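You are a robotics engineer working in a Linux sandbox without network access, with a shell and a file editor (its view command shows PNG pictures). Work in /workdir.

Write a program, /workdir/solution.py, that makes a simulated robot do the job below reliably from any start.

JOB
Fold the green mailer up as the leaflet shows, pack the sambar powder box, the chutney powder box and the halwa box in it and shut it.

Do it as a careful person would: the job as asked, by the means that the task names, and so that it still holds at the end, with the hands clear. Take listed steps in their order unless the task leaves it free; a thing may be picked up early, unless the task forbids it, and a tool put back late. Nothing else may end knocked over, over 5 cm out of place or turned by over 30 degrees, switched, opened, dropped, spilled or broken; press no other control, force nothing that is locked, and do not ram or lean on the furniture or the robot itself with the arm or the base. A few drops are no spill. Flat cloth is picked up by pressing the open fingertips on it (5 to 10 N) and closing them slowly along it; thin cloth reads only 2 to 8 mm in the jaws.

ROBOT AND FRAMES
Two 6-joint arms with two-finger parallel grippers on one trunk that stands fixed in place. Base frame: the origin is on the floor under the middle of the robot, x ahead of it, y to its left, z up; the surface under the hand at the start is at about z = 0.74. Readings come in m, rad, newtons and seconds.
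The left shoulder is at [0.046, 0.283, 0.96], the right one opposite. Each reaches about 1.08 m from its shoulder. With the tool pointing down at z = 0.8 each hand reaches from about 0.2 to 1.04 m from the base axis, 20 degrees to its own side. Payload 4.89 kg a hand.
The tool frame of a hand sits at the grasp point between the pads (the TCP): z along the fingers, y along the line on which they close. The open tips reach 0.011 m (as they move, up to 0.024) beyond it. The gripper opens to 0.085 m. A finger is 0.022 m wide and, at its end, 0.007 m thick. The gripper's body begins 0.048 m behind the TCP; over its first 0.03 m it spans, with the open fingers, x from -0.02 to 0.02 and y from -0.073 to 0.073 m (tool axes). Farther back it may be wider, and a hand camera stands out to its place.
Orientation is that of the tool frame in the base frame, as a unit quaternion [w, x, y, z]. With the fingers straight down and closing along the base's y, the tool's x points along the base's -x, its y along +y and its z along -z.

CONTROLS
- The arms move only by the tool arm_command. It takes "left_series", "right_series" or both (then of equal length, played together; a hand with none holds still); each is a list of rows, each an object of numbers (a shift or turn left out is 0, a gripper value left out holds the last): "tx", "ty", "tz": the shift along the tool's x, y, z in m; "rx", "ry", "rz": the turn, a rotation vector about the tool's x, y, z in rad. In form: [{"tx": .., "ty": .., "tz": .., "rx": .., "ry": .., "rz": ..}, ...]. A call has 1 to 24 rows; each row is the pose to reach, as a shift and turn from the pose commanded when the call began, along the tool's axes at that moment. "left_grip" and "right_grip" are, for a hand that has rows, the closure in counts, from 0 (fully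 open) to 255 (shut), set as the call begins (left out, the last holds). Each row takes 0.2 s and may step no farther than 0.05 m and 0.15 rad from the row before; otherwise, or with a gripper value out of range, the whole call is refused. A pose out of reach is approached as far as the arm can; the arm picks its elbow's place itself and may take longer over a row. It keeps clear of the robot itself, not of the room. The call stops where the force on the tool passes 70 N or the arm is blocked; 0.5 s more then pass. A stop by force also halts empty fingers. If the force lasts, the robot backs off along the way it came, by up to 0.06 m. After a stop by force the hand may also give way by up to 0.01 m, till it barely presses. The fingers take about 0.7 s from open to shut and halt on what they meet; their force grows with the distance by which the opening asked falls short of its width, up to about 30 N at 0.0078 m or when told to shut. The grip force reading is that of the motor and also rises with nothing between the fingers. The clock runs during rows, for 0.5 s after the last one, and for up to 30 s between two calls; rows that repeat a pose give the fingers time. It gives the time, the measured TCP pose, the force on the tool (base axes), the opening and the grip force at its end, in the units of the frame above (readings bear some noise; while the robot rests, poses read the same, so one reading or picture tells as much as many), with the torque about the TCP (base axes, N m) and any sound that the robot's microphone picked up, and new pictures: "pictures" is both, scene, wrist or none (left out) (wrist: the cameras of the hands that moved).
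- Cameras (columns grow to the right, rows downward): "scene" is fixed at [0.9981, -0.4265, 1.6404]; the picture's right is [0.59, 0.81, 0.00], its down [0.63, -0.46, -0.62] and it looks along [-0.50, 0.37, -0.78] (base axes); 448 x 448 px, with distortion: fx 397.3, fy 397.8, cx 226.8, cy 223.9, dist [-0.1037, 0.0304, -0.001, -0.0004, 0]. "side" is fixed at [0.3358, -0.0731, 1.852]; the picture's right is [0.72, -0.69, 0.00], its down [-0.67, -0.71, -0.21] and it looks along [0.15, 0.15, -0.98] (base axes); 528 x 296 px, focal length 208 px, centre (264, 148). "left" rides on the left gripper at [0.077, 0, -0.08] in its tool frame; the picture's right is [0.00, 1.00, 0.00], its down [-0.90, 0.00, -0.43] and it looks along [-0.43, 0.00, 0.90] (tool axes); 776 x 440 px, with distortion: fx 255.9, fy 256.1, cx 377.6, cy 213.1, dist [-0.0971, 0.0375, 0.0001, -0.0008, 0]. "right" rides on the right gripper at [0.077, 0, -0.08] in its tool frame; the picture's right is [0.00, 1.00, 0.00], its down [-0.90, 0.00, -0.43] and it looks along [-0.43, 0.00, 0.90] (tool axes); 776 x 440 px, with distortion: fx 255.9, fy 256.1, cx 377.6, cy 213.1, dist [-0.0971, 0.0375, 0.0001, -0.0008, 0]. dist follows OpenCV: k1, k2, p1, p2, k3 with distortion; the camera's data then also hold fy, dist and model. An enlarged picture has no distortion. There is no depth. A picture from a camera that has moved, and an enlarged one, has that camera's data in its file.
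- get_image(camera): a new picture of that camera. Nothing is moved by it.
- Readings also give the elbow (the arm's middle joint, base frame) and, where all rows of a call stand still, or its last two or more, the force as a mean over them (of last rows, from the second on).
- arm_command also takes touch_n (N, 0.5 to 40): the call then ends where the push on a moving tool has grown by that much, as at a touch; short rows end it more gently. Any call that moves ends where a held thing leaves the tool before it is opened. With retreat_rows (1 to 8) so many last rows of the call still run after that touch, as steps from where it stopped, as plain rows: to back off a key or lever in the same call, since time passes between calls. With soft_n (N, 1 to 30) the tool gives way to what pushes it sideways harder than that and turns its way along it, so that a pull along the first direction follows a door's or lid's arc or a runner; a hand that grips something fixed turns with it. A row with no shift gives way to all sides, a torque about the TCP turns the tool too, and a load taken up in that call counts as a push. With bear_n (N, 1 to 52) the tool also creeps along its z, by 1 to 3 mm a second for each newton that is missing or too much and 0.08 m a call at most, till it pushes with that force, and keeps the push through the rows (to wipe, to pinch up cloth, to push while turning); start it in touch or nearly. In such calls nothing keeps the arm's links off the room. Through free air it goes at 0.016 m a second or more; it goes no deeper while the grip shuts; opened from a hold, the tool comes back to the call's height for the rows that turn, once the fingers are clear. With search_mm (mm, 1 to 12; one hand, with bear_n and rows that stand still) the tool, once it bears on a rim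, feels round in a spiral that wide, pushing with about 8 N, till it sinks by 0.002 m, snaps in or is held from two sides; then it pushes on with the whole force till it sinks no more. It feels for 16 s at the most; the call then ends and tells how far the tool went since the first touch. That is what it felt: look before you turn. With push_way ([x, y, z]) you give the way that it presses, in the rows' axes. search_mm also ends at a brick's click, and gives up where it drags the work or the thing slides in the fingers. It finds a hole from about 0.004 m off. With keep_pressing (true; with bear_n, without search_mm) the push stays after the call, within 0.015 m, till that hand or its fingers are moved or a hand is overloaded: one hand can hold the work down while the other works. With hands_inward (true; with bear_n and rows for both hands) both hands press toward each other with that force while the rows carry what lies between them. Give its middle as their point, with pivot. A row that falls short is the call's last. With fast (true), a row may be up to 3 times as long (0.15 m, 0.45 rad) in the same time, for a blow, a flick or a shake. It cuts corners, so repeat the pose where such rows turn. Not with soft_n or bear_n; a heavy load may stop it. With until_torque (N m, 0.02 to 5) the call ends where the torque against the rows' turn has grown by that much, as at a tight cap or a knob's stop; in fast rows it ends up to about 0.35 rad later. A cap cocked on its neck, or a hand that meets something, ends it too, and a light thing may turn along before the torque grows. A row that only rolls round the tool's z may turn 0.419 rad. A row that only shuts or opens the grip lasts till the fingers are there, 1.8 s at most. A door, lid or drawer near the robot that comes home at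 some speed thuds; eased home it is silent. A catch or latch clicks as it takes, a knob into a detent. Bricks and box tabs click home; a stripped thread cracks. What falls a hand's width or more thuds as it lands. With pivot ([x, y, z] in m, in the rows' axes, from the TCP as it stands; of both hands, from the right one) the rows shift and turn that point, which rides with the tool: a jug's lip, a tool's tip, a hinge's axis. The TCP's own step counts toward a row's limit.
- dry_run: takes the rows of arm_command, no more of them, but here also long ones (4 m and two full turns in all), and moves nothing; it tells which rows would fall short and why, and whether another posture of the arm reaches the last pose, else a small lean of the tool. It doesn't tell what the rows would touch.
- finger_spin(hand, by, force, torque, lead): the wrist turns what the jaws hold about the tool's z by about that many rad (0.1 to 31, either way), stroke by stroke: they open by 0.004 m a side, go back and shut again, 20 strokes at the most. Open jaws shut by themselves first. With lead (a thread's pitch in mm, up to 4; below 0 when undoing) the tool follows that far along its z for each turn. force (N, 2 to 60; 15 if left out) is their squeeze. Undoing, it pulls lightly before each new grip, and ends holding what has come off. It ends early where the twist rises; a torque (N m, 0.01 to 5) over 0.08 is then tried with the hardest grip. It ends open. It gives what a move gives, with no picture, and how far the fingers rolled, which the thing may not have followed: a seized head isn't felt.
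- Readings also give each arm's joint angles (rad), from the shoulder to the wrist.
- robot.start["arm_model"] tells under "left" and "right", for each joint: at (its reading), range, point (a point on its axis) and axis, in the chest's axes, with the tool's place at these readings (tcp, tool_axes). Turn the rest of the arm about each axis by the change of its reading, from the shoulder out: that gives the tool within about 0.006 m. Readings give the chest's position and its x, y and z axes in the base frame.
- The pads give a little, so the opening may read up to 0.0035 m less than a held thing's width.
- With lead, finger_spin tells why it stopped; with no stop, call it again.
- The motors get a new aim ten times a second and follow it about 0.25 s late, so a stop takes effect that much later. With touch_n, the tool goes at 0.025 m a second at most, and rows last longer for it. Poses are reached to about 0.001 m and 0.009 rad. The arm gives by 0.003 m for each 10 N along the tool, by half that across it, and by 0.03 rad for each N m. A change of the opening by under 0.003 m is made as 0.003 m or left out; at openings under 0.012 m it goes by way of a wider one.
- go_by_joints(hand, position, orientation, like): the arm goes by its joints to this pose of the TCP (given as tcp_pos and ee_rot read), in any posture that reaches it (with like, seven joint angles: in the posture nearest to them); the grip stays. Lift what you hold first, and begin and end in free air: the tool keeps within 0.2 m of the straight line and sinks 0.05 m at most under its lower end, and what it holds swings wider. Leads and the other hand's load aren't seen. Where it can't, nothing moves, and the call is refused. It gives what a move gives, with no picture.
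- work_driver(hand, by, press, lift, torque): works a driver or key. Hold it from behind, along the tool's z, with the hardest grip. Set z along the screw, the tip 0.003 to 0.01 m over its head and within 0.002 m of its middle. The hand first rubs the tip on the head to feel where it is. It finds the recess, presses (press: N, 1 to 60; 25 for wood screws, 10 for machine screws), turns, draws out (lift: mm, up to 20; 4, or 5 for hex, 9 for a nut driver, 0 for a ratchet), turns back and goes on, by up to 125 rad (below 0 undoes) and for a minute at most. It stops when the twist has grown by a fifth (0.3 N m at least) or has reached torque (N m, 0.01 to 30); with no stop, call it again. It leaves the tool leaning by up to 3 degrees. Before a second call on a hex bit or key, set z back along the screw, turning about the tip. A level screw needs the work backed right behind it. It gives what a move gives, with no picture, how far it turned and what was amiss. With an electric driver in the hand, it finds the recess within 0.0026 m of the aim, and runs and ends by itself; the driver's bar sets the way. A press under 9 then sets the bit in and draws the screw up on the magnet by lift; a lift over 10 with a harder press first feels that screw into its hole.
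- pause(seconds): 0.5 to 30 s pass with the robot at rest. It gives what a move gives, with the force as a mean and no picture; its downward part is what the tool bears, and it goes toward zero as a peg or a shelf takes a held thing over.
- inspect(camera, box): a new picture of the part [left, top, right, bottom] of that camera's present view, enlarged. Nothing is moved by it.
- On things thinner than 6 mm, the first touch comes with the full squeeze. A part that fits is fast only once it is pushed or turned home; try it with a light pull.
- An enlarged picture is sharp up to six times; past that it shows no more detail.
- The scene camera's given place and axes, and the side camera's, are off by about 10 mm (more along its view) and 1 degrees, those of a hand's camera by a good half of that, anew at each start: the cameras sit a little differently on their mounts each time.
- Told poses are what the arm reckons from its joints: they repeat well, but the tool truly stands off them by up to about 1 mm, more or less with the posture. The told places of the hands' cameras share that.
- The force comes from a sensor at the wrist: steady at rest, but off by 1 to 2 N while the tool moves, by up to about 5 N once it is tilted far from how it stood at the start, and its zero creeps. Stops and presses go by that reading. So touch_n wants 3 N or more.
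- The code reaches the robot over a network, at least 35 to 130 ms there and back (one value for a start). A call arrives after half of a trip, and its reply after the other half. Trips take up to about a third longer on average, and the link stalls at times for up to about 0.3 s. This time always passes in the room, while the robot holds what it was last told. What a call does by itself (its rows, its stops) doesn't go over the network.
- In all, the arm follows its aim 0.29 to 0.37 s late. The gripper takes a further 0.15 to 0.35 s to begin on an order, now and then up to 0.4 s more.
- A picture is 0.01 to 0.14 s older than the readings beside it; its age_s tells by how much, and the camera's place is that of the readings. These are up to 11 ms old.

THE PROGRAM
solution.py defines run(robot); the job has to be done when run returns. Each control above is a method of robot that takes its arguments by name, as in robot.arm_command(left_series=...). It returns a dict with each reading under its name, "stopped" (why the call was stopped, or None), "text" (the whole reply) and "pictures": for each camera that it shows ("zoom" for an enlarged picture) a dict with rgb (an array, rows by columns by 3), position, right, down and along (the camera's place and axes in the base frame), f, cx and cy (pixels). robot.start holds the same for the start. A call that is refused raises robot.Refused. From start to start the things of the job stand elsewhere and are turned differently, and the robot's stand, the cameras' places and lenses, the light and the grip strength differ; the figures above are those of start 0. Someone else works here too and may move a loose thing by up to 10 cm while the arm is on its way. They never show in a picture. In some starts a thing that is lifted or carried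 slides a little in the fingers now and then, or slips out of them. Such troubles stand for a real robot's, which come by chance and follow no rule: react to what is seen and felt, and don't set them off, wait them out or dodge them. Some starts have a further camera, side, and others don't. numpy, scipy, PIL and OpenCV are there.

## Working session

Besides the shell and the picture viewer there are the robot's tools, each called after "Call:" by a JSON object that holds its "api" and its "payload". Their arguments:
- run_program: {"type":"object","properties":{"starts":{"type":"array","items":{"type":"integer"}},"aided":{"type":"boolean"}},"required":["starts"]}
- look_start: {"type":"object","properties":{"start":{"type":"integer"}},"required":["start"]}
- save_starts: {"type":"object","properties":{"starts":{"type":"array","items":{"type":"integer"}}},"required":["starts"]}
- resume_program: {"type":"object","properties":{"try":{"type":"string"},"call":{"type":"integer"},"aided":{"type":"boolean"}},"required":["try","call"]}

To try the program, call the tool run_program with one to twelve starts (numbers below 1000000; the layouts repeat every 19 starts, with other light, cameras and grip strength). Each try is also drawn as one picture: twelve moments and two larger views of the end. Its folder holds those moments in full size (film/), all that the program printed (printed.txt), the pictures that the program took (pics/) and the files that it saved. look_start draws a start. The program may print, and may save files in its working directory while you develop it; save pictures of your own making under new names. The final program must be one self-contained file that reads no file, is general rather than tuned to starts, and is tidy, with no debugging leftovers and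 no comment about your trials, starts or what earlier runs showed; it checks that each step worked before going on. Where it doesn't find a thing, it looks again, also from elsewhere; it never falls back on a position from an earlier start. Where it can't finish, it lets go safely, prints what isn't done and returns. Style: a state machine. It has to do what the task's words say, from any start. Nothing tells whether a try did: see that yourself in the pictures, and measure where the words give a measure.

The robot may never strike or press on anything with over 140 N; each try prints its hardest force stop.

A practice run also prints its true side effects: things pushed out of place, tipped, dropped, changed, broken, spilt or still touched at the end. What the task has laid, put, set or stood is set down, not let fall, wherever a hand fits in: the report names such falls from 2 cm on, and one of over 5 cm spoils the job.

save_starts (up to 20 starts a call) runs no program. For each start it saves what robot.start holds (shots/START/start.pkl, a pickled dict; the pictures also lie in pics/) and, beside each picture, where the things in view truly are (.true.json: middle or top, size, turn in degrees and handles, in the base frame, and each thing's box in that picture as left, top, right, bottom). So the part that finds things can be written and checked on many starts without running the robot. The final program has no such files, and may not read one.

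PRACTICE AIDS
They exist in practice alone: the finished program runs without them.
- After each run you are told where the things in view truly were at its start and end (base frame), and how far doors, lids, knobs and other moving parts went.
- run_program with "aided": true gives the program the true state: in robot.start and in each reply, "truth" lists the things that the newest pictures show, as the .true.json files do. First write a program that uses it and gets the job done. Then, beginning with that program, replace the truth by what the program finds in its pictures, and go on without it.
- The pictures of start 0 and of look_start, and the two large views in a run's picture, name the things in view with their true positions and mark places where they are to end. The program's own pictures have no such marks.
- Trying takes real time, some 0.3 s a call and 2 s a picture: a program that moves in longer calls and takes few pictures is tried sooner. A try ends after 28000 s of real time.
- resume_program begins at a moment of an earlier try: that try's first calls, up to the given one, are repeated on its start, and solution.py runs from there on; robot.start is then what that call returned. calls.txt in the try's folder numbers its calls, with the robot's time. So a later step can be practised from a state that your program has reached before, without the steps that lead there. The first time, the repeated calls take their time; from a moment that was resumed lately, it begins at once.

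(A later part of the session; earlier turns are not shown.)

```bash
cd /workdir && wc -l src/*.py dev/*.py && cat src/00_head.py src/10_geometry.py
```

```text
    4 src/00_head.py
  135 src/10_geometry.py
  114 src/20_arms.py
  240 src/50_folding.py
   20 dev/cam.py
   72 dev/harness.py
   71 dev/lib0.py
   15 dev/show.py
   52 dev/t1.py
   10 dev/t2.py
  733 total
import cv2
import numpy as np
from scipy.optimize import least_squares
from scipy.spatial.transform import Rotation
# ---------------------------------------------------------------- geometry

HANDS = ("left", "right")
DOWN = np.diag([-1.0, 1.0, -1.0])       # fingers down, camera towards the robot
TABLE_Z = 0.74
OPEN = 85.0                             # mm between the pads
PAD_HALF_WIDTH = 11.0
PAD_THICKNESS = 7.5


def sin(degrees):
    return np.sin(np.radians(degrees))


def cos(degrees):
    return np.cos(np.radians(degrees))


def wrap(degrees, middle=0.0):
    return (degrees - middle + 180.0) % 360.0 - 180.0 + middle


def turn(axis, degrees):
    """Rotation matrix about 'x', 'y', 'z' or a unit vector."""
    if isinstance(axis, str):
        axis = np.eye(3)["xyz".index(axis)]
    return Rotation.from_rotvec(np.radians(degrees) * np.asarray(axis, float)).as_matrix()


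def attitude(camera=-90.0, lean=0.0, towards=0.0):
    """Tool axes: the camera stands at one bearing, the hand leans towards another."""
    return turn((-sin(towards), cos(towards), 0.0), lean) @ turn("z", camera + 180.0) @ DOWN


def tip_reach(gap):
    """How far the fingertips stand beyond the TCP at this opening, in mm."""
    return np.sqrt(57.5 ** 2 - (gap / 2 - 5.7) ** 2) - 33.2


def tip(gap=0.0, x=0.0, y=0.0):
    """A point of the tool, level with the fingertips, in mm."""
    return np.array([x, y, tip_reach(gap)])


def tip_depth(axes, direction, gap=0.0):
    """How far the outline of the fingertips stands out from their middle along a direction."""
    local = axes.T @ direction
    return PAD_HALF_WIDTH * abs(local[0]) + (gap / 2 + PAD_THICKNESS) * abs(local[1])


class Frame:
    """A place on the table; points in it are in mm above the table top."""

    def __init__(self, x, y, yaw):
        self.x, self.y, self.yaw = float(x), float(y), float(yaw)
        self.origin = np.array([x, y, TABLE_Z])
        self.axes = turn("z", yaw)

    def to_base(self, points):
        return self.origin + np.asarray(points, float) @ self.axes.T / 1000.0

    def from_base(self, points):
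        return (np.asarray(points, float) - self.origin) @ self.axes * 1000.0

    def pose(self, point, axes, tool_point=None):
        """The TCP pose that puts a point of the tool (default: the shut tips) at a point."""
        tool_point = tip() if tool_point is None else tool_point
        return self.to_base(np.asarray(point, float) - axes @ tool_point), self.axes @ axes


# ---------------------------------------------------------------- the mailer

CARD = 3.0
HALF_LENGTH, HALF_WIDTH, HEIGHT = 108.3, 60.4, 63.0
EAR_X, WING_X = 104.8, 97.0
LID_Y, TUCK_Y, END_Y = 123.4, 241.0, 297.5
TOP_X, INNER_X, END_X = 171.4, 178.1, 237.5
SIDES = {"left": -1, "right": 1}


def mirrored(half):
    return half + [(-x, y) for x, y in reversed(half)]


def make_panels():
    """name: (parent, point on the crease, axis of folding, outline), as the blank lies flat."""
    notch = [(10.5 * cos(a), -LID_Y + 10.5 * sin(a)) for a in (75, 50, 25, 0)]
    corner = [(72 + 20 * cos(a), END_Y - 20 + 20 * sin(a)) for a in (0, 22, 45, 68, 90)]
    ear = [(EAR_X, 63), (156, 63), (159.5, 68), (159.5, 105), (135, 118.5), (EAR_X, 121)]
    wing = [(WING_X, 126), (105, 127.5), (115, 132), (123, 137.5), (135, 151), (144, 164),
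            (150, 176), (150, 215), (WING_X, 234)]
    panels = {
        "base": (None, None, None,
                 mirrored([(HALF_LENGTH, -HALF_WIDTH), (HALF_LENGTH, HALF_WIDTH)])),
        "front": ("base", (0, -HALF_WIDTH), (-1, 0),
                  mirrored(notch + [(EAR_X, -LID_Y), (EAR_X, -HALF_WIDTH)])),
        "back": ("base", (0, HALF_WIDTH), (1, 0), mirrored([(EAR_X, HALF_WIDTH), (EAR_X, LID_Y)])),
        "lid": ("back", (0, LID_Y), (1, 0), mirrored([(WING_X, LID_Y), (WING_X, TUCK_Y)])),
        "tuck": ("lid", (0, TUCK_Y), (1, 0), mirrored([(92, TUCK_Y)] + corner)),
    }
    for side, s in SIDES.items():
        def add(name, parent, x, outline):
            panels[f"{side} {name}"] = (parent, (s * x, 0), (0, -s), [(s * u, v) for u, v in outline])

        def strip(x0, y0, x1, y1):
            return [(x0, -y0), (x1, -y1), (x1, y1), (x0, y0)]

        add("front ear", "front", EAR_X, [(u, -v) for u, v in ear])
        add("back ear", "back", EAR_X, ear)
        add("wing", "lid", WING_X, wing)
        add("outer", "base", HALF_LENGTH, strip(HALF_LENGTH, 61.7, TOP_X, 61.7))
        add("top", f"{side} outer", TOP_X, strip(TOP_X, 57.4, INNER_X, 57.4))
        add("inner", f"{side} top", INNER_X, strip(INNER_X, 57.4, END_X, 54.5))
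    return panels


PANELS = make_panels()


def place_panels(angles):
    """name: (rotation, shift) that carries each panel from flat to the given crease angles."""
    placed = {"base": (np.eye(3), np.zeros(3))}
    for name, (parent, point, axis, _) in PANELS.items():
        if parent:
            outer_turn, outer_shift = placed[parent]
            point = np.array([*point, CARD / 2])
            own = turn((*axis, 0.0), angles.get(name, 0.0))
            placed[name] = (outer_turn @ own, outer_turn @ (point - own @ point) + outer_shift)
    return placed


def on_panel(angles, name, x, y, z=0.0):
    """Where a point of the flat blank (z = 0: its outer face) lies, and the panel's axes."""
    axes, shift = place_panels(angles)[name]
    return axes @ (x, y, z) + shift, axes
```

```bash
cd /workdir && cat src/20_arms.py src/50_folding.py
```

```text
# ---------------------------------------------------------------- the arms

ROLL_MIDDLE = {"left": -30.0, "right": 30.0}     # middle of each wrist's travel, degrees
FREE_FORCE = 2.5                                 # N; under it a hand counts as touching nothing


class Trouble(Exception):
    """A step cannot go on."""


def split_attitude(hand, axes):
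    """(lean vector, roll about the upright) of a tool, in radians."""
    pivot = np.cross((0.0, 0.0, -1.0), axes[:, 2])
    size = np.linalg.norm(pivot)
    lean = pivot * np.arctan2(size, -axes[2, 2]) / max(size, 1e-12)
    flat = Rotation.from_rotvec(-lean).as_matrix() @ axes @ DOWN
    roll = wrap(np.degrees(np.arctan2(flat[1, 0], flat[0, 0])), ROLL_MIDDLE[hand])
    return np.array([lean[0], lean[1], np.radians(roll)])


def join_attitude(parts):
    lean = Rotation.from_rotvec([parts[0], parts[1], 0.0]).as_matrix()
    return lean @ turn("z", np.degrees(parts[2])) @ DOWN


class Arms:
    """Both arms: poses go in, rows go out, and the pose last commanded is kept."""

    def __init__(self, robot):
        self.robot = robot
        self.reading = robot.start
        self.aim = {hand: self.pose(hand) for hand in HANDS}
        self.loaded = dict.fromkeys(HANDS, False)
        self.carrying = False

    def pose(self, hand):
        w, x, y, z = self.reading[f"{hand}_ee_rot"]
        return np.array(self.reading[f"{hand}_tcp_pos"]), Rotation.from_quat([x, y, z, w]).as_matrix()

    def force(self, hand):
        return np.array(self.reading[f"{hand}_contact_force"])

    def gap(self, hand):
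        return self.reading[f"{hand}_finger_gap"] * 1000.0

    def heard(self, word):
        return word in self.reading["text"]

    def rest(self, seconds=0.5):
        self.reading = self.robot.pause(seconds=seconds)

    def rows(self, hand, poses, step):
        """The way through the poses, cut into steps that one row may take."""
        rows, (p0, r0) = [], self.aim[hand]
        for p1, r1 in poses:
            a0, a1 = split_attitude(hand, r0), split_attitude(hand, r1)
            swing = np.hypot(np.linalg.norm((a1 - a0)[:2]), a1[2] - a0[2])
            count = max(1, int(np.ceil(max(np.linalg.norm(p1 - p0) / step, swing / 0.12))))
            for share in np.arange(1, count + 1) / count:
                rows.append((p0 + (p1 - p0) * share, join_attitude(a0 + (a1 - a0) * share)))
            p0, r0 = p1, r1
        return rows

    def move(self, ways, gaps=None, step=0.045, **options):
        """Take each hand through its poses; gives the reason of a stop, or None."""
        for hand in ways:
            if np.linalg.norm(self.force(hand)) < FREE_FORCE and not self.loaded[hand]:
                self.aim[hand] = self.pose(hand)
        plans = {hand: self.rows(hand, poses, step) for hand, poses in ways.items()}
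        length = max(map(len, plans.values()))
        plans = {hand: rows + rows[-1:] * (length - len(rows)) for hand, rows in plans.items()}
        for first in range(0, length, 24):
            part = {hand: rows[first:first + 24] for hand, rows in plans.items()}
            call = dict(options)
            for hand, rows in part.items():
                call[f"{hand}_series"] = [self.row(hand, pose) for pose in rows]
                if gaps and hand in gaps and first == 0:
                    call[f"{hand}_grip"] = grip_counts(gaps[hand])
            self.reading = self.robot.arm_command(**call)
            stopped = self.reading["stopped"]
            self.aim.update({hand: rows[-1] for hand, rows in part.items()})
            if stopped:
                self.aim = {hand: self.pose(hand) for hand in HANDS}
            if stopped and "left the tool" in stopped and not self.carrying:
                rest = {hand: self.remaining(hand, rows, first) for hand, rows in plans.items()}
                return self.move(rest, None, step, **options)
            if stopped:
                return stopped
        return None

    def remaining(self, hand, rows, first):
        """The rows that lie beyond the one at which the hand stands."""
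        place, axes = self.aim[hand]
        away = [np.linalg.norm(p - place) + 0.05 * np.linalg.norm(r - axes) for p, r in rows[first:first + 24]]
        return rows[min(first + int(np.argmin(away)) + 1, len(rows) - 1):]

    def row(self, hand, pose):
        place, axes = self.aim[hand]
        numbers = np.r_[axes.T @ (pose[0] - place), Rotation.from_matrix(axes.T @ pose[1]).as_rotvec()]
        return dict(zip(("tx", "ty", "tz", "rx", "ry", "rz"), map(float, numbers)))

    def go(self, hand, poses, gap=None, **options):
        return self.move({hand: poses}, None if gap is None else {hand: gap}, **options)

    def shift(self, hand, vector, **options):
        place, axes = self.aim[hand]
        return self.go(hand, [(place + vector, axes)], **options)

    def grip(self, hand, gap):
        self.go(hand, [self.aim[hand]], gap)


def grip_counts(gap):
    return int(np.clip(round(255 * (1 - gap / OPEN)), 0, 255))
# ---------------------------------------------------------------- folding

UP = np.array([0.0, 0.0, 1.0])
DWELL = 6.0                             # s for which a fold is kept, so that it takes its set
STIFFNESS = 2.3                         # N for each mm that a hand is held off its aim
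PARKED = {"left": np.array([0.45, 0.36, 1.04]), "right": np.array([0.45, -0.36, 1.04])}


def other(hand):
    return "left" if hand == "right" else "right"


def unit(vector):
    return np.asarray(vector, float) / np.linalg.norm(vector)


def span(first, last, step):
    return np.linspace(first, last, max(2, int(np.ceil(abs(last - first) / step)) + 1))


def leading_corner(axes, direction, gap=0.0):
    """The point of the fingertips that goes first along a direction."""
    local = np.clip(4 * axes.T @ direction, -1, 1)
    return tip(gap, PAD_HALF_WIDTH * local[0], (gap / 2 + PAD_THICKNESS) * local[1])


class Hands:
    """Moves of the two hands, told in the mailer's frame."""

    def __init__(self, arms):
        self.arms = arms
        self.frame = None
        self.angles = {}

    def pose(self, point, axes, tool_point=None):
        return self.frame.pose(point, axes, tool_point)

    def where(self, hand, tool_point):
        place, axes = self.arms.pose(hand)
        return self.frame.from_base(place + axes @ tool_point / 1000.0)

    def push(self, hand):
        """The force with which a hand pushes."""
        return -self.frame.axes.T @ self.arms.force(hand)

    def shift(self, hand, vector, **options):
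        return self.arms.shift(hand, self.frame.axes @ vector / 1000.0, **options)

    def follow(self, hand, poses, gap=None, **options):
        stopped = self.arms.go(hand, poses, gap, **options)
        if stopped:
            raise Trouble(f"the {hand} hand was stopped")

    def over(self, hand, pose, height):
        """The way to a pose that goes up, across at a height (mm) and down."""
        (here, axes), level = self.arms.aim[hand], TABLE_Z + height / 1000.0
        return [(np.r_[here[:2], max(here[2], level)], axes),
                (np.r_[pose[0][:2], max(pose[0][2], level)], pose[1]), pose]

    def reach(self, hand, pose, gap=None, height=130.0):
        self.follow(hand, self.over(hand, pose, height), gap)

    def park(self, *hands, height=200.0):
        self.arms.move({hand: self.over(hand, (PARKED[hand], DOWN), height) for hand in hands})

    def touch_down(self, hand, depth):
        if not self.shift(hand, -depth * UP, touch_n=4.0):
            raise Trouble(f"the {hand} hand felt nothing under it")

    def hold(self, hand, point, axes, gap, force, height=130.0):
        """Pin the mailer to the table with the fingertips."""
        above = [self.pose(np.add(point, z * UP), axes, leading_corner(axes, -UP, gap)) for z in (20, 9, 5)]
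        self.follow(hand, self.over(hand, above[0], height) + above[1:], gap)
        self.touch_down(hand, 12.0)
        self.arms.loaded[hand] = True
        along = self.frame.axes.T @ self.arms.aim[hand][1][:, 2]
        self.shift(hand, unit(along - 0.7 * UP) * force / 2.5)
        missing = -force * UP - self.push(hand)
        if np.linalg.norm(missing) > 0.15 * force:
            self.shift(hand, missing / 3.0)

    def unload(self, hand):
        """The pose at which a pressing hand stands, to go to before it is lifted."""
        self.arms.loaded[hand] = False
        place, axes = self.arms.pose(hand)
        return place + 0.002 * UP, axes

    def let_go(self, hand, height=110.0):
        place, axes = self.unload(hand)
        self.follow(hand, [(place, axes), (place + height / 1000.0 * UP, axes)])

    def prise(self, hand, edge, inward, radius, force, last=60.0):
        """Bend a short flat flap up by its cut edge, on the friction of the fingertips."""
        edge, inward = np.array([*edge, 0.0]), np.array([*inward, 0.0])
        axes = attitude(np.degrees(np.arctan2(-inward[1], -inward[0])))
        corner = leading_corner(axes, inward)

        def at(point):
            return self.pose(point, axes, corner)

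        outside = edge - 8 * inward
        self.follow(hand, self.over(hand, at(outside + 15 * UP), 90.0)
                    + [at(outside + z * UP) for z in (8, 5, 3.5, 2, 0.5, -1, -2.5)], 0.0)
        self.arms.loaded[hand] = True
        edge[2] = outside[2] = self.where(hand, corner)[2] + 0.3
        self.follow(hand, [at(outside), at(edge + inward * force / STIFFNESS)], step=0.006)
        found = (self.where(hand, corner) - edge) @ inward
        felt = self.push(hand) @ inward
        lead = (2 * force - felt) / STIFFNESS - found
        self.note(f"edge found {found:.1f} felt {felt:.1f} lead {lead:.1f} level {edge[2]:.1f}")
        edge += found * inward

        def raised(angle):
            return edge + radius * ((1 - cos(angle)) * inward + sin(angle) * UP)

        self.follow(hand, [at(raised(a) + lead * (cos(0.8 * a) * inward - sin(0.8 * a) * UP))
                           for a in span(0, last, 5)])
        self.note("prised")
        self.follow(hand, [at(raised(last - 10) - 6 * inward), at(outside + 45 * UP)])
        self.arms.loaded[hand] = False
        return found * inward

    def note(self, text):
        pass


class Folding(Hands):
    def spot(self, name, x, y, **angles):
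        return on_panel({**self.angles, **{k.replace("_", " "): v for k, v in angles.items()}}, name, x, y)[0]

    def swing(self, hand, wall, x, end, shape):
        """Bring a fingertip under the raised end of a wall and push the wall upright."""
        way = -1 if wall == "front" else 1
        poses = []
        for angle in span(self.angles[wall], 100, 5):
            axes = attitude(90 * way, np.interp(angle, (0, 50), (10, 18)), 90 * way)
            edge = self.spot(end[0], x, end[1], **shape(angle))
            overlap = min(np.interp(angle, (30, 100), (25, 18)), edge[2] - 4.0)
            poses.append(self.pose(edge + overlap * axes[:, 2], axes, tip(0, -PAD_HALF_WIDTH)))
        outside = (poses[0][0] + self.frame.axes @ (0, 0.012 * way, 0), poses[0][1])
        above = [(outside[0] + z * UP, outside[1]) for z in (0.018, 0.008, 0.003, 0.0)]
        self.follow(hand, self.over(hand, above[0], 70.0) + above[1:] + poses, 0.0)
        self.note("swung")

    def overbend(self, hand, wall, x, last=149.0):
        """Lay an upright wall far over and keep it there, so that it springs back to upright."""
        way = -1 if wall == "front" else 1

        def behind(angle):
            axes = attitude(90 * way, np.interp(angle, (60, 100, 140), (35, 18, 10)), 90 * way)
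            point = self.spot(wall, x, way * (LID_Y - 7), **{wall: angle})
            return self.pose(point - (0, way, 0), axes, tip(0, -PAD_HALF_WIDTH))

        self.follow(hand, [behind(angle) for angle in span(102, last, 7)])
        self.arms.loaded[hand] = True
        self.arms.rest(DWELL)
        self.note("overbent")
        place, axes = behind(70)
        self.follow(hand, [behind(angle) for angle in span(last - 10, 70, 14)]
                    + [(place + self.frame.axes @ (0, 0.025 * way, 0.02), axes)])
        self.arms.loaded[hand] = False
        self.note("sprung")

    def lift_front(self):
        worker = "left" if self.frame.axes[1, 1] < 0 else "right"
        side = np.sign(self.frame.axes[1, 0]) * (1 if worker == "left" else -1)
        self.hold(other(worker), (-20 * side, 25, CARD), attitude(90, 22, 90), OPEN, 38.0)
        self.note("held")
        self.prise(worker, (26 * side, -LID_Y), (0, 1), HEIGHT, 15.0)
        self.angles["front"] = 25.0
        self.swing(worker, "front", 26 * side, ("front", -LID_Y), lambda angle: {"front": angle})
        self.overbend(worker, "front", 26 * side)
        self.shift(worker, 70 * UP)
        self.let_go(other(worker))
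        return worker

    def drag(self, hand, goal):
        """Pinch the front wall and slide the mailer to another place."""
        side = 1 if hand == "right" else -1
        grip = np.array([35.0 * side, -HALF_WIDTH, 32.0])
        axes = attitude(90 - 90 * side)
        self.reach(hand, self.pose(grip + (0, -3, 0), axes), 40.0)
        self.follow(hand, [self.pose(grip, axes)], 0.0)
        self.note(f"pinched {self.arms.gap(hand):.1f}")
        here = self.frame
        swing = wrap(goal.yaw - here.yaw)
        count = int(np.ceil(max(abs(swing) / 6, np.linalg.norm(goal.origin - here.origin) / 0.02, 1)))
        frames = [Frame(*(here.origin + (goal.origin - here.origin) * k)[:2], here.yaw + swing * k)
                  for k in np.arange(1, count + 1) / count]
        self.follow(hand, [f.pose(grip, axes) for f in frames])
        self.frame = goal
        self.note("dragged")
        self.arms.grip(hand, 40.0)
        self.shift(hand, 90 * UP)

    def lift_back(self):
        self.hold("left", (-15, 150, CARD), attitude(-90, 18, -90), OPEN, 38.0)
        self.note("held")
        self.prise("right", (20, END_Y), (0, -1), END_Y - TUCK_Y, 14.0, 55.0)
        self.note("released")
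        self.let_go("left")

    def raise_back(self):
        self.hold("left", (-158, -15, CARD), attitude(180, 30, 180), 40.0, 30.0)
        self.note("held")
        self.swing("right", "back", -30.0, ("tuck", END_Y), lambda angle: {"back": angle, "lid": min(angle, 10.0)})
        axes = attitude(90, 18, 90)
        self.follow("right", [self.pose(self.spot("lid", -30, TUCK_Y, back=100, lid=8) + (0, 2, 0), axes, tip(0, -PAD_HALF_WIDTH))])
        self.overbend("right", "back", -30.0)
        self.follow("right", [self.pose((230, 130, 110), attitude(0, 20, 0))])
        self.let_go("left")

    def fold_ear(self, hand, wall):
        side, way = SIDES[hand], (-1 if wall == "front" else 1)
        name = f"{hand} {wall} ear"
        first = self.angles.get(name, 0.0) - 25
        poses = []
        for e in span(first, 152, 10):
            bearing = np.interp(e, (-60, 0, 90, 150), (25, 15, -10, -40))
            bearing = way * bearing if side > 0 else 180 - way * bearing
            axes = attitude(bearing + 180, 50 if wall == "back" else 28, bearing)
            point, panel = on_panel({**self.angles, name: e}, name, side * (EAR_X + 40), way * (HALF_WIDTH + 24))
            overshoot = np.interp(e, (110, 150), (0, 5))
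            poses.append(self.pose(point + overshoot * panel[:, 2], axes, leading_corner(axes, panel[:, 2])))
        back_off = (poses[0][0] - 0.07 * poses[0][1][:, 2], poses[0][1])
        self.follow(hand, self.over(hand, back_off, 110.0) + poses[:1], 0.0)
        self.note("at ear")
        half = len(poses) * 2 // 3
        self.follow(hand, poses[1:half]); self.note("half")
        self.follow(hand, poses[half:]); self.arms.rest(DWELL); self.note("ear over")
        ease = [pose for pose, e in zip(poses, span(first, 152, 10)) if e > 75][::-2]
        out = (ease[-1][0] - 0.05 * ease[-1][1][:, 2] + self.frame.axes @ (side * 0.02, 0, 0.02), ease[-1][1])
        self.follow(hand, ease + [out]); self.note("ear free")

    def fold_ears(self, hand):
        side = SIDES[hand]
        self.hold(other(hand), (-35 * side, -10, CARD), attitude(90 + 90 * side, 12, 90 + 90 * side), 40.0, 28.0)
        for wall in ("back", "front"):
            self.fold_ear(hand, wall)
        self.let_go(other(hand))
```

```bash
cd /workdir && cat dev/harness.py dev/t2.py dev/mk.sh dev/out.sh dev/show.py dev/cam.py
```

```text
import glob, pickle, time, json, os
for _f in sorted(glob.glob('/workdir/src/*.py')): exec(compile(open(_f).read(),_f,'exec'))
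np.set_printoptions(precision=1,suppress=True,linewidth=220)
TN={'front wall':'front','back wall':'back','lid':'lid','tuck flap':'tuck'}
TC={'front':(0,-91.8),'back':(0,92),'lid':(0,182.3),'tuck':(0,269.1)}
for _s,_k in SIDES.items():
    for a,b,c in (('front ear','front ear',(132,-90.8)),('back ear','back ear',(132,90.7)),('lid wing','wing',(120.5,183.3)),('outer wall','outer',(140,0)),('wall top','top',(174.9,0)),('inner wall','inner',(209.2,0))):
        TN[f'{_s} {a}']=f'{_s} {b}'; TC[f'{_s} {b}']=(_k*c[0],c[1])
def short(n): return ''.join(w[0] for w in n.split()).upper() if ' ' in n else n
class Spy:
    """counts calls, keeps the truth"""
    def __init__(s,robot,n0=0):
        s.r=robot; s.start=robot.start; s.Refused=robot.Refused; s.n=n0; s.T={}; s.ang={}; s.take(robot.start); s.t0=time.time(); s.quiet=True
    def take(s,r):
        s.last=r
        if r.get('truth'):
            s.T={t['name']:t for t in r['truth']}
            s.fresh={TN[t['name'][13:]]:t['now'] for t in r['truth'] if 'now' in t}
            s.ang.update(s.fresh)
    def __getattr__(s,k):
        f=getattr(s.r,k)
        def g(**kw):
            r=f(**kw); s.n+=1; s.take(r)
            if r.get('stopped') and 'touch_n' not in kw and not ('left the tool' in r['stopped'] and s.quiet): print('  !! call',s.n,r['stopped'][:260])
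            for h in HANDS:
                q=r.get(h+'_joint angles')
                if q and h+'_series' in kw and (abs(q[6])>2.95 or q[3]<0.25 or q[3]>2.75 or q[4]<-1.05 or q[4]>4.65 or abs(q[5]-1.57)>1.3): print('  jj call',s.n,h,q)
            for l in r.get('text','').split('\n'):
                if 'short' in l or 'sound' in l or 'click' in l or 'thud' in l or 'heard' in l: print('  ~~ call',s.n,l[:200])
            return r
        return g
    def frame(s):
        m=s.T['green mailer']; A=[(0,0)]; B=[m['centre'][:2]]
        for n,t in s.T.items():
            if 'now' not in t: continue
            k=TN[n[13:]]; ch=[]; c=k
            while c!='base': ch.append(c); c=PANELS[c][0]
            if all(c in s.fresh for c in ch):
                A.append(on_panel(s.fresh,k,*TC[k],1.5)[0][:2]/1000); B.append(t['centre'][:2])
        A=np.array(A);B=np.array(B)
        if len(A)<3: return Frame(*m['centre'][:2],m['yaw'])
        a=A-A.mean(0);b=B-B.mean(0)
        th=np.degrees(np.arctan2((a[:,0]*b[:,1]-a[:,1]*b[:,0]).sum(),(a*b).sum()))
        return Frame(*(B.mean(0)-turn('z',th)[:2,:2]@A.mean(0)),th)
    def log(s,tag='',fr=None,keys=None):
        if not s.T or 'green mailer' not in s.T: print(f'[{s.n}]',tag); return
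        f=s.frame(); fr=fr or f; r=s.last
        F=' '.join(f"{h[0].upper()}{fr.axes.T@np.array(r[h+'_contact_force'])}" for h in HANDS if h+'_contact_force' in r)
        an=' '.join(f'{short(k)}={v:.0f}' for k,v in sorted(s.fresh.items()) if abs(v)>=0.7 and (keys is None or any(q in k for q in keys)))
        m=s.T['green mailer']
        print(f'[{s.n}] {tag} | {F} | d{fr.from_base(f.origin)[:2]} {wrap(f.yaw-fr.yaw):.1f} t{m["tilt"]} | {an}')
def dev(robot,n0=0,ang=None,cls=None):
    R=Spy(robot,n0); R.ang={**(ang or {}),**R.ang}
    class Dev(cls or Folding):
        def note(s,t): R.log(t,s.frame)
        def look(s,*a,**k):
            s.frame=R.frame(); s.angles=dict(R.ang)
        def pic(s,box=(100,120,370,390),cam='scene'): R.inspect(camera=cam,box=list(box))
    class DevArms(Arms):
        def move(s,ways,*a,**k):
            r=super().move(ways,*a,**k)
            for h in ways:
                p,ax=s.pose(h); e=np.linalg.norm(p-s.aim[h][0])*1000; f=np.linalg.norm(s.force(h)); er=np.degrees(Rotation.from_matrix(ax.T@s.aim[h][1]).magnitude())
                if e>3+f/1.5 or er>2+f/8: print(f'  SHORT call {R.n} {h} {e:.0f} mm {er:.0f} deg',R.last[h+'_joint angles'])
            return r
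    j=Dev(DevArms(R)); j.look(); return R,j
def guarded(f):
    def run(robot):
        try: f(robot)
        except Trouble as e:
            import traceback; print('TROUBLE',e,[f'{x.name}:{x.lineno}' for x in traceback.extract_tb(e.__traceback__)][2:])
    return run
@guarded
def run(robot):
    R,j=dev(robot)
    w=j.lift_front(); j.note('front done')
    j.park(other(w)); j.look()
    j.drag(w,Frame(0.47,0.0,-90)); j.park(w); j.note('drag done'); j.look()
    j.lift_back(); j.look()
    j.raise_back(); j.note('BACK DONE'); j.look()
    j.fold_ears('right'); j.note('EARS R'); j.pic()
    print(time.time()-R.t0)
#!/bin/bash
cat > /workdir/solution.py <<EOT
exec(open('/workdir/dev/harness.py').read())
$(cat /workdir/dev/$1.py)
EOT
#!/bin/bash
d=$(ls -d /workdir/runs/* | tail -1); echo $d; cut -c1-${2:-230} $d/printed.txt | head -${1:-100}
import sys,glob,os
from PIL import Image
run=sorted(glob.glob('/workdir/runs/*'))[-1] if len(sys.argv)<2 or sys.argv[1]=='-' else glob.glob(f'/workdir/runs/{sys.argv[1]}*')[0]
pat=sys.argv[2] if len(sys.argv)>2 else 'zoom'
fs=[f for f in sorted(glob.glob(run+'/pics/*.png')) if any(p in os.path.basename(f) for p in pat.split(',')) and not os.path.basename(f).startswith('000')]
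if len(sys.argv)>3: fs=eval('fs['+sys.argv[3]+']')
H=int(os.environ.get('H',380))
ims=[Image.open(f) for f in fs]; ims=[i.resize((i.width*H//i.height,H)) for i in ims]
W=1560; x=y=0; pos=[]
for i in ims:
    if x+i.width>W: x=0;y+=H
    pos.append((x,y)); x+=i.width
m=Image.new('RGB',(W if y else x,y+H))
for i,p in zip(ims,pos): m.paste(i,p)
m.save('/tmp/a.png'); print([os.path.basename(f)[:-4] for f in fs])
import numpy as np, json, cv2
from PIL import Image
def load(path):
    path=path.replace('.png','')
    c=json.load(open(path+'.json')); c['rgb']=np.array(Image.open(path+'.png').convert('RGB'))
    for k in ('position','right','down','along','dist'):
        if k in c: c[k]=np.array(c[k],float)
    return c
def project(c,P):
    d=np.asarray(P,float)-c['position']
    z=d@c['along']; z=np.where(z>1e-3,z,np.nan)
    x=d@c['right']/z; y=d@c['down']/z
    if 'dist' in c:
        k1,k2,p1,p2,k3=c['dist']; r2=x*x+y*y
        g=1+k1*r2+k2*r2*r2+k3*r2**3
        x,y=x*g+2*p1*x*y+p2*(r2+2*x*x),y*g+p1*(r2+2*y*y)+2*p2*x*y
    return np.stack([c['f']*x+c['cx'],c.get('fy',c['f'])*y+c['cy']],-1)
def rectify(c,P):
    uv=np.nan_to_num(project(c,P),nan=-10).astype(np.float32)
    return cv2.remap(c['rgb'],uv[...,0]-0.5,uv[...,1]-0.5,cv2.INTER_LINEAR)
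```

```bash
cd /workdir && ls runs | tail -5; cat runs/020_start9/printed.txt | cut -c1-260; ls runs/020_start9 runs/020_start9/pics; ls start0/pics; sed -n 40,70p runs/020_start9/calls.txt | cut -c1-150
```

```text
016_start9
017_start9
018_start9
019_start9
020_start9
[5] held | L[ 0.3 -0.2  0.5] R[ 2.  -3.  38.1] | d[-0.   0.1] -0.1 t0 | 
[7] edge found 1.0 felt 14.4 lead 5.8 level 0.3 | L[  0.1 -14.4   3.5] R[ 1.5 -1.1 37.1] | d[0.  0.8] -0.3 t0 | 
[8] prised | L[ -4.1 -14.3  15.4] R[ 1.1  1.7 36.2] | d[-0.2  1.8] -0.5 t0 | front=60
[10] swung | L[-1.1 -5.6 -2. ] R[ 1.5  0.7 36.6] | d[-0.2  1.9] -0.5 t0 | front=106
[12] overbent | L[-0.2 -6.6  5.9] R[ 1.5  1.5 36.4] | d[-0.1  1.8] -0.5 t0 | front=145 LFE=-23 RFE=-23
[13] sprung | L[-1.9 -0.8 -1.2] R[ 1.5  1.4 36.7] | d[-0.2  1.9] -0.5 t0 | front=85 LFE=-10 RFE=-10
[15] front done | L[-2.  -1.4 -1.6] R[-0.2  0.1 -0.4] | d[-0.1  1.7] -0.5 t0 | front=85 LFE=-10 RFE=-10
[19] pinched 2.8 | L[ 0.1 -0.2  0.7] R[-0.5  0.   0.3] | d[0.1 0.5] -0.0 t0 | front=90 LFE=-10 RFE=-10
[20] dragged | L[0.  0.2 1.2] R[-0.3  0.3  0.3] | d[-0.6 -0.2] -0.3 t0 | front=90 LFE=-10 RFE=-10
[23] drag done | L[ 0.3 -0.7 -0.1] R[-0.6  0.2  0.1] | d[-0.  -0.4] -0.2 t0 | LFE=-10 RFE=-10
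[27] held | L[-0.5 -1.1 31.8] R[-0.2  0.3  0.1] | d[0.3 1.6] -0.1 t0 | front=85
[30] edge found -0.3 felt 16.5 lead 5.3 level -0.9 | L[-1.9 -3.9 32.3] R[-0.5 16.5 -0.2] | d[-0.8  0.2] -0.4 t0 | front=85 tuck=1
[31] prised | L[-1.7 -3.9 32.1] R[ 0.6 10.8  7.8] | d[-0.9  0.2] -0.5 t0 | front=85 tuck=55
[32] released | L[-1.8 -3.7 31.8] R[-0.2 -0.1  0.4] | d[-0.8  0.2] -0.4 t0 | front=85 tuck=24
[37] held | L[ 0.1  0.8 29.8] R[-0.1  0.3  0.5] | d[0.  0.1] 0.0 t0 | front=85 LFE=-10 LT=1 tuck=24
[39] swung | L[-1.  -0.6 30. ] R[-0.4  0.9  0.6] | d[ 0.2 -0.3] -0.1 t0 | back=100 front=85 LFE=-10 LT=1 lid=14 tuck=31
[42] overbent | L[-0.7 -1.  30. ] R[-0.   4.8  7.1] | d[ 0.2 -0.7] -0.3 t0 | back=146 front=85 LBE=-22 LFE=-10 LT=1 lid=5 RBE=-22 tuck=24
[43] sprung | L[-0.7 -1.3 30. ] R[ 0.3  0.1 -0.2] | d[ 0.2 -0.6] -0.3 t0 | back=84 front=85 LBE=-8 LFE=-10 LT=1 lid=5 tuck=24
[46] BACK DONE | L[ 0.  -0.1  1.5] R[-0.7  0.9  0.4] | d[-0.2 -0.3] -0.0 t0 | LBE=-8 LFE=-9 LT=1 lid=5 RBE=-8 tuck=24
[52] at ear | L[-0.4 -2.6 28.6] R[-0.8  1.  -0.1] | d[ 0.1 -0.2] -0.2 t0 | back=83 front=83 LBE=-8 LFE=-9 lid=5 RBE=-8
[53] half | L[-1.3 -2.5 28.3] R[ 0.1  1.8 -0.3] | d[ 0.1 -0.3] -0.2 t0 | back=85 front=83 LBE=-8 LFE=-9 RBE=83 RFE=-9
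[55] ear over | L[-0.7 -2.3 28.2] R[-0.6  0.2  0.3] | d[ 0.2 -0. ] -0.2 t0 | back=77 front=83 LBE=-8 LFE=-9 lid=5 RBE=154 RFE=-9
[56] ear free | L[-1.6 -2.4 28.3] R[-1.   1.4 -0.4] | d[ 0.1 -0.1] -0.2 t0 | back=76 front=83 LBE=-8 LFE=-9 RBE=91 RFE=-9
[57] at ear | L[-0.1 -1.1 27.8] R[-1.2  0.8  0.3] | d[ 0.1 -0.1] -0.2 t0 | back=76 front=82 LBE=-8 LFE=-9 lid=5 RBE=91 RFE=-9
[58] half | L[-0.6 -0.8 27.6] R[ 0.7  0.6 -0.1] | d[ 0.1 -0.2] -0.2 t0 | back=76 front=83 LBE=-8 LFE=-9 RBE=91 RFE=82
[60] ear over | L[-0.9 -0.8 27.7] R[-0.1  1.2  0.8] | d[ 0.2 -0.1] -0.2 t0 | back=77 front=79 LBE=-8 LFE=-9 lid=5 RBE=91 RFE=152
[61] ear free | L[-1.6 -0.5 27.4] R[-1.   0.7  0.4] | d[ 0.2 -0.1] -0.2 t0 | back=77 front=79 LBE=-8 LFE=-9 RBE=80 RFE=90
[63] EARS R | L[0.3 0.1 0.1] R[-1.2  0.5  0.4] | d[ 0.1 -0. ] -0.2 t0 | back=77 front=79 lid=5 RBE=80 RFE=90 tuck=24
198.73859858512878
runs/020_start9:
calls.txt
film
film.png
pics
printed.txt
solution.py

runs/020_start9/pics:
000_left.json
000_left.png
000_right.json
000_right.png
000_scene.json
000_scene.png
000_side.json
000_side.png
088_zoom.json
088_zoom.png
000_left.json
000_left.png
000_right.json
000_right.png
000_scene.json
000_scene.png
000_side.json
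000_side.png
40 105.8 s arm_command
41 108.5 s arm_command
42 115.0 s pause
43 118.1 s arm_command
44 121.8 s arm_command
45 123.1 s arm_command
46 124.1 s arm_command
47 126.4 s arm_command
48 127.6 s arm_command
49 128.5 s arm_command
50 129.4 s arm_command
51 135.0 s arm_command
52 136.5 s arm_command
53 139.6 s arm_command
54 141.8 s arm_command
55 148.3 s pause
56 150.9 s arm_command
57 153.2 s arm_command
58 156.4 s arm_command
59 158.5 s arm_command
60 165.1 s pause
61 167.6 s arm_command
62 168.9 s arm_command
63 169.9 s arm_command
64 169.9 s inspect
```

```bash
cd /workdir && H=700 python dev/show.py 020 zoom
```

```text
['088_zoom']
```

View /tmp/a.png

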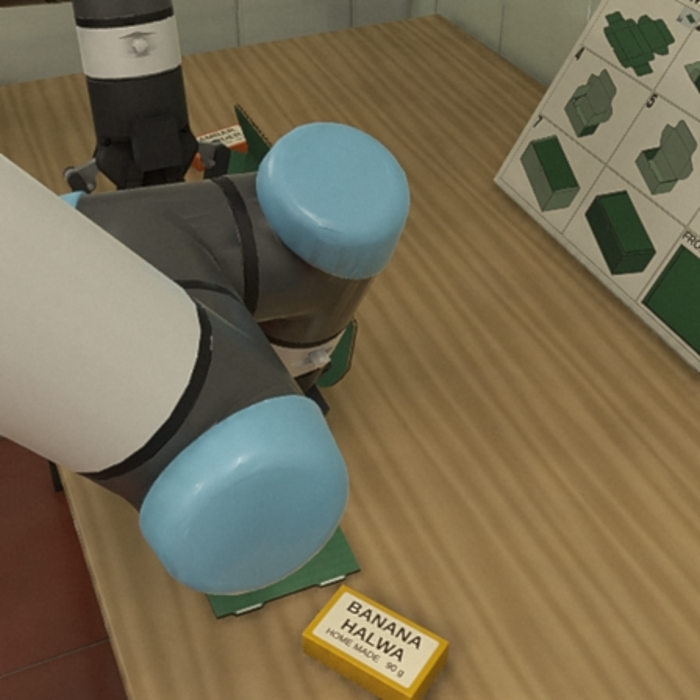

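```bash
cd /workdir && ls runs/00[1-4]*/pics | head -60; ls /tmp/*.png | head -40
```

```text
runs/002_start6/pics:
000_left.json
000_left.png
000_right.json
000_right.png
000_scene.json
000_scene.png
000_side.json
000_side.png
001_zoom.json
001_zoom.png
002_zoom.json
002_zoom.png
003_zoom.json
003_zoom.png
004_zoom.json
004_zoom.png
005_zoom.json
005_zoom.png
006_zoom.json
006_zoom.png
008_right.json
008_right.png
009_zoom.json
009_zoom.png

runs/003_start6/pics:
000_left.json
000_left.png
000_right.json
000_right.png
000_scene.json
000_scene.png
000_side.json
000_side.png
002_right.json
002_right.png
003_zoom.json
003_zoom.png
004_zoom.json
004_zoom.png
005_zoom.json
005_zoom.png
006_zoom.json
006_zoom.png
010_left.json
010_left.png
011_zoom.json
011_zoom.png
012_zoom.json
012_zoom.png
013_zoom.json
013_zoom.png
014_zoom.json
014_zoom.png
015_zoom.json
015_zoom.png

runs/004_start9/pics:
000_left.json
/tmp/a.png
/tmp/m0.png
/tmp/m1.png
```

```bash
cd /workdir && H=380 python dev/show.py 002 zoom
```

```text
['001_zoom', '002_zoom', '003_zoom', '004_zoom', '005_zoom', '006_zoom', '009_zoom']
```

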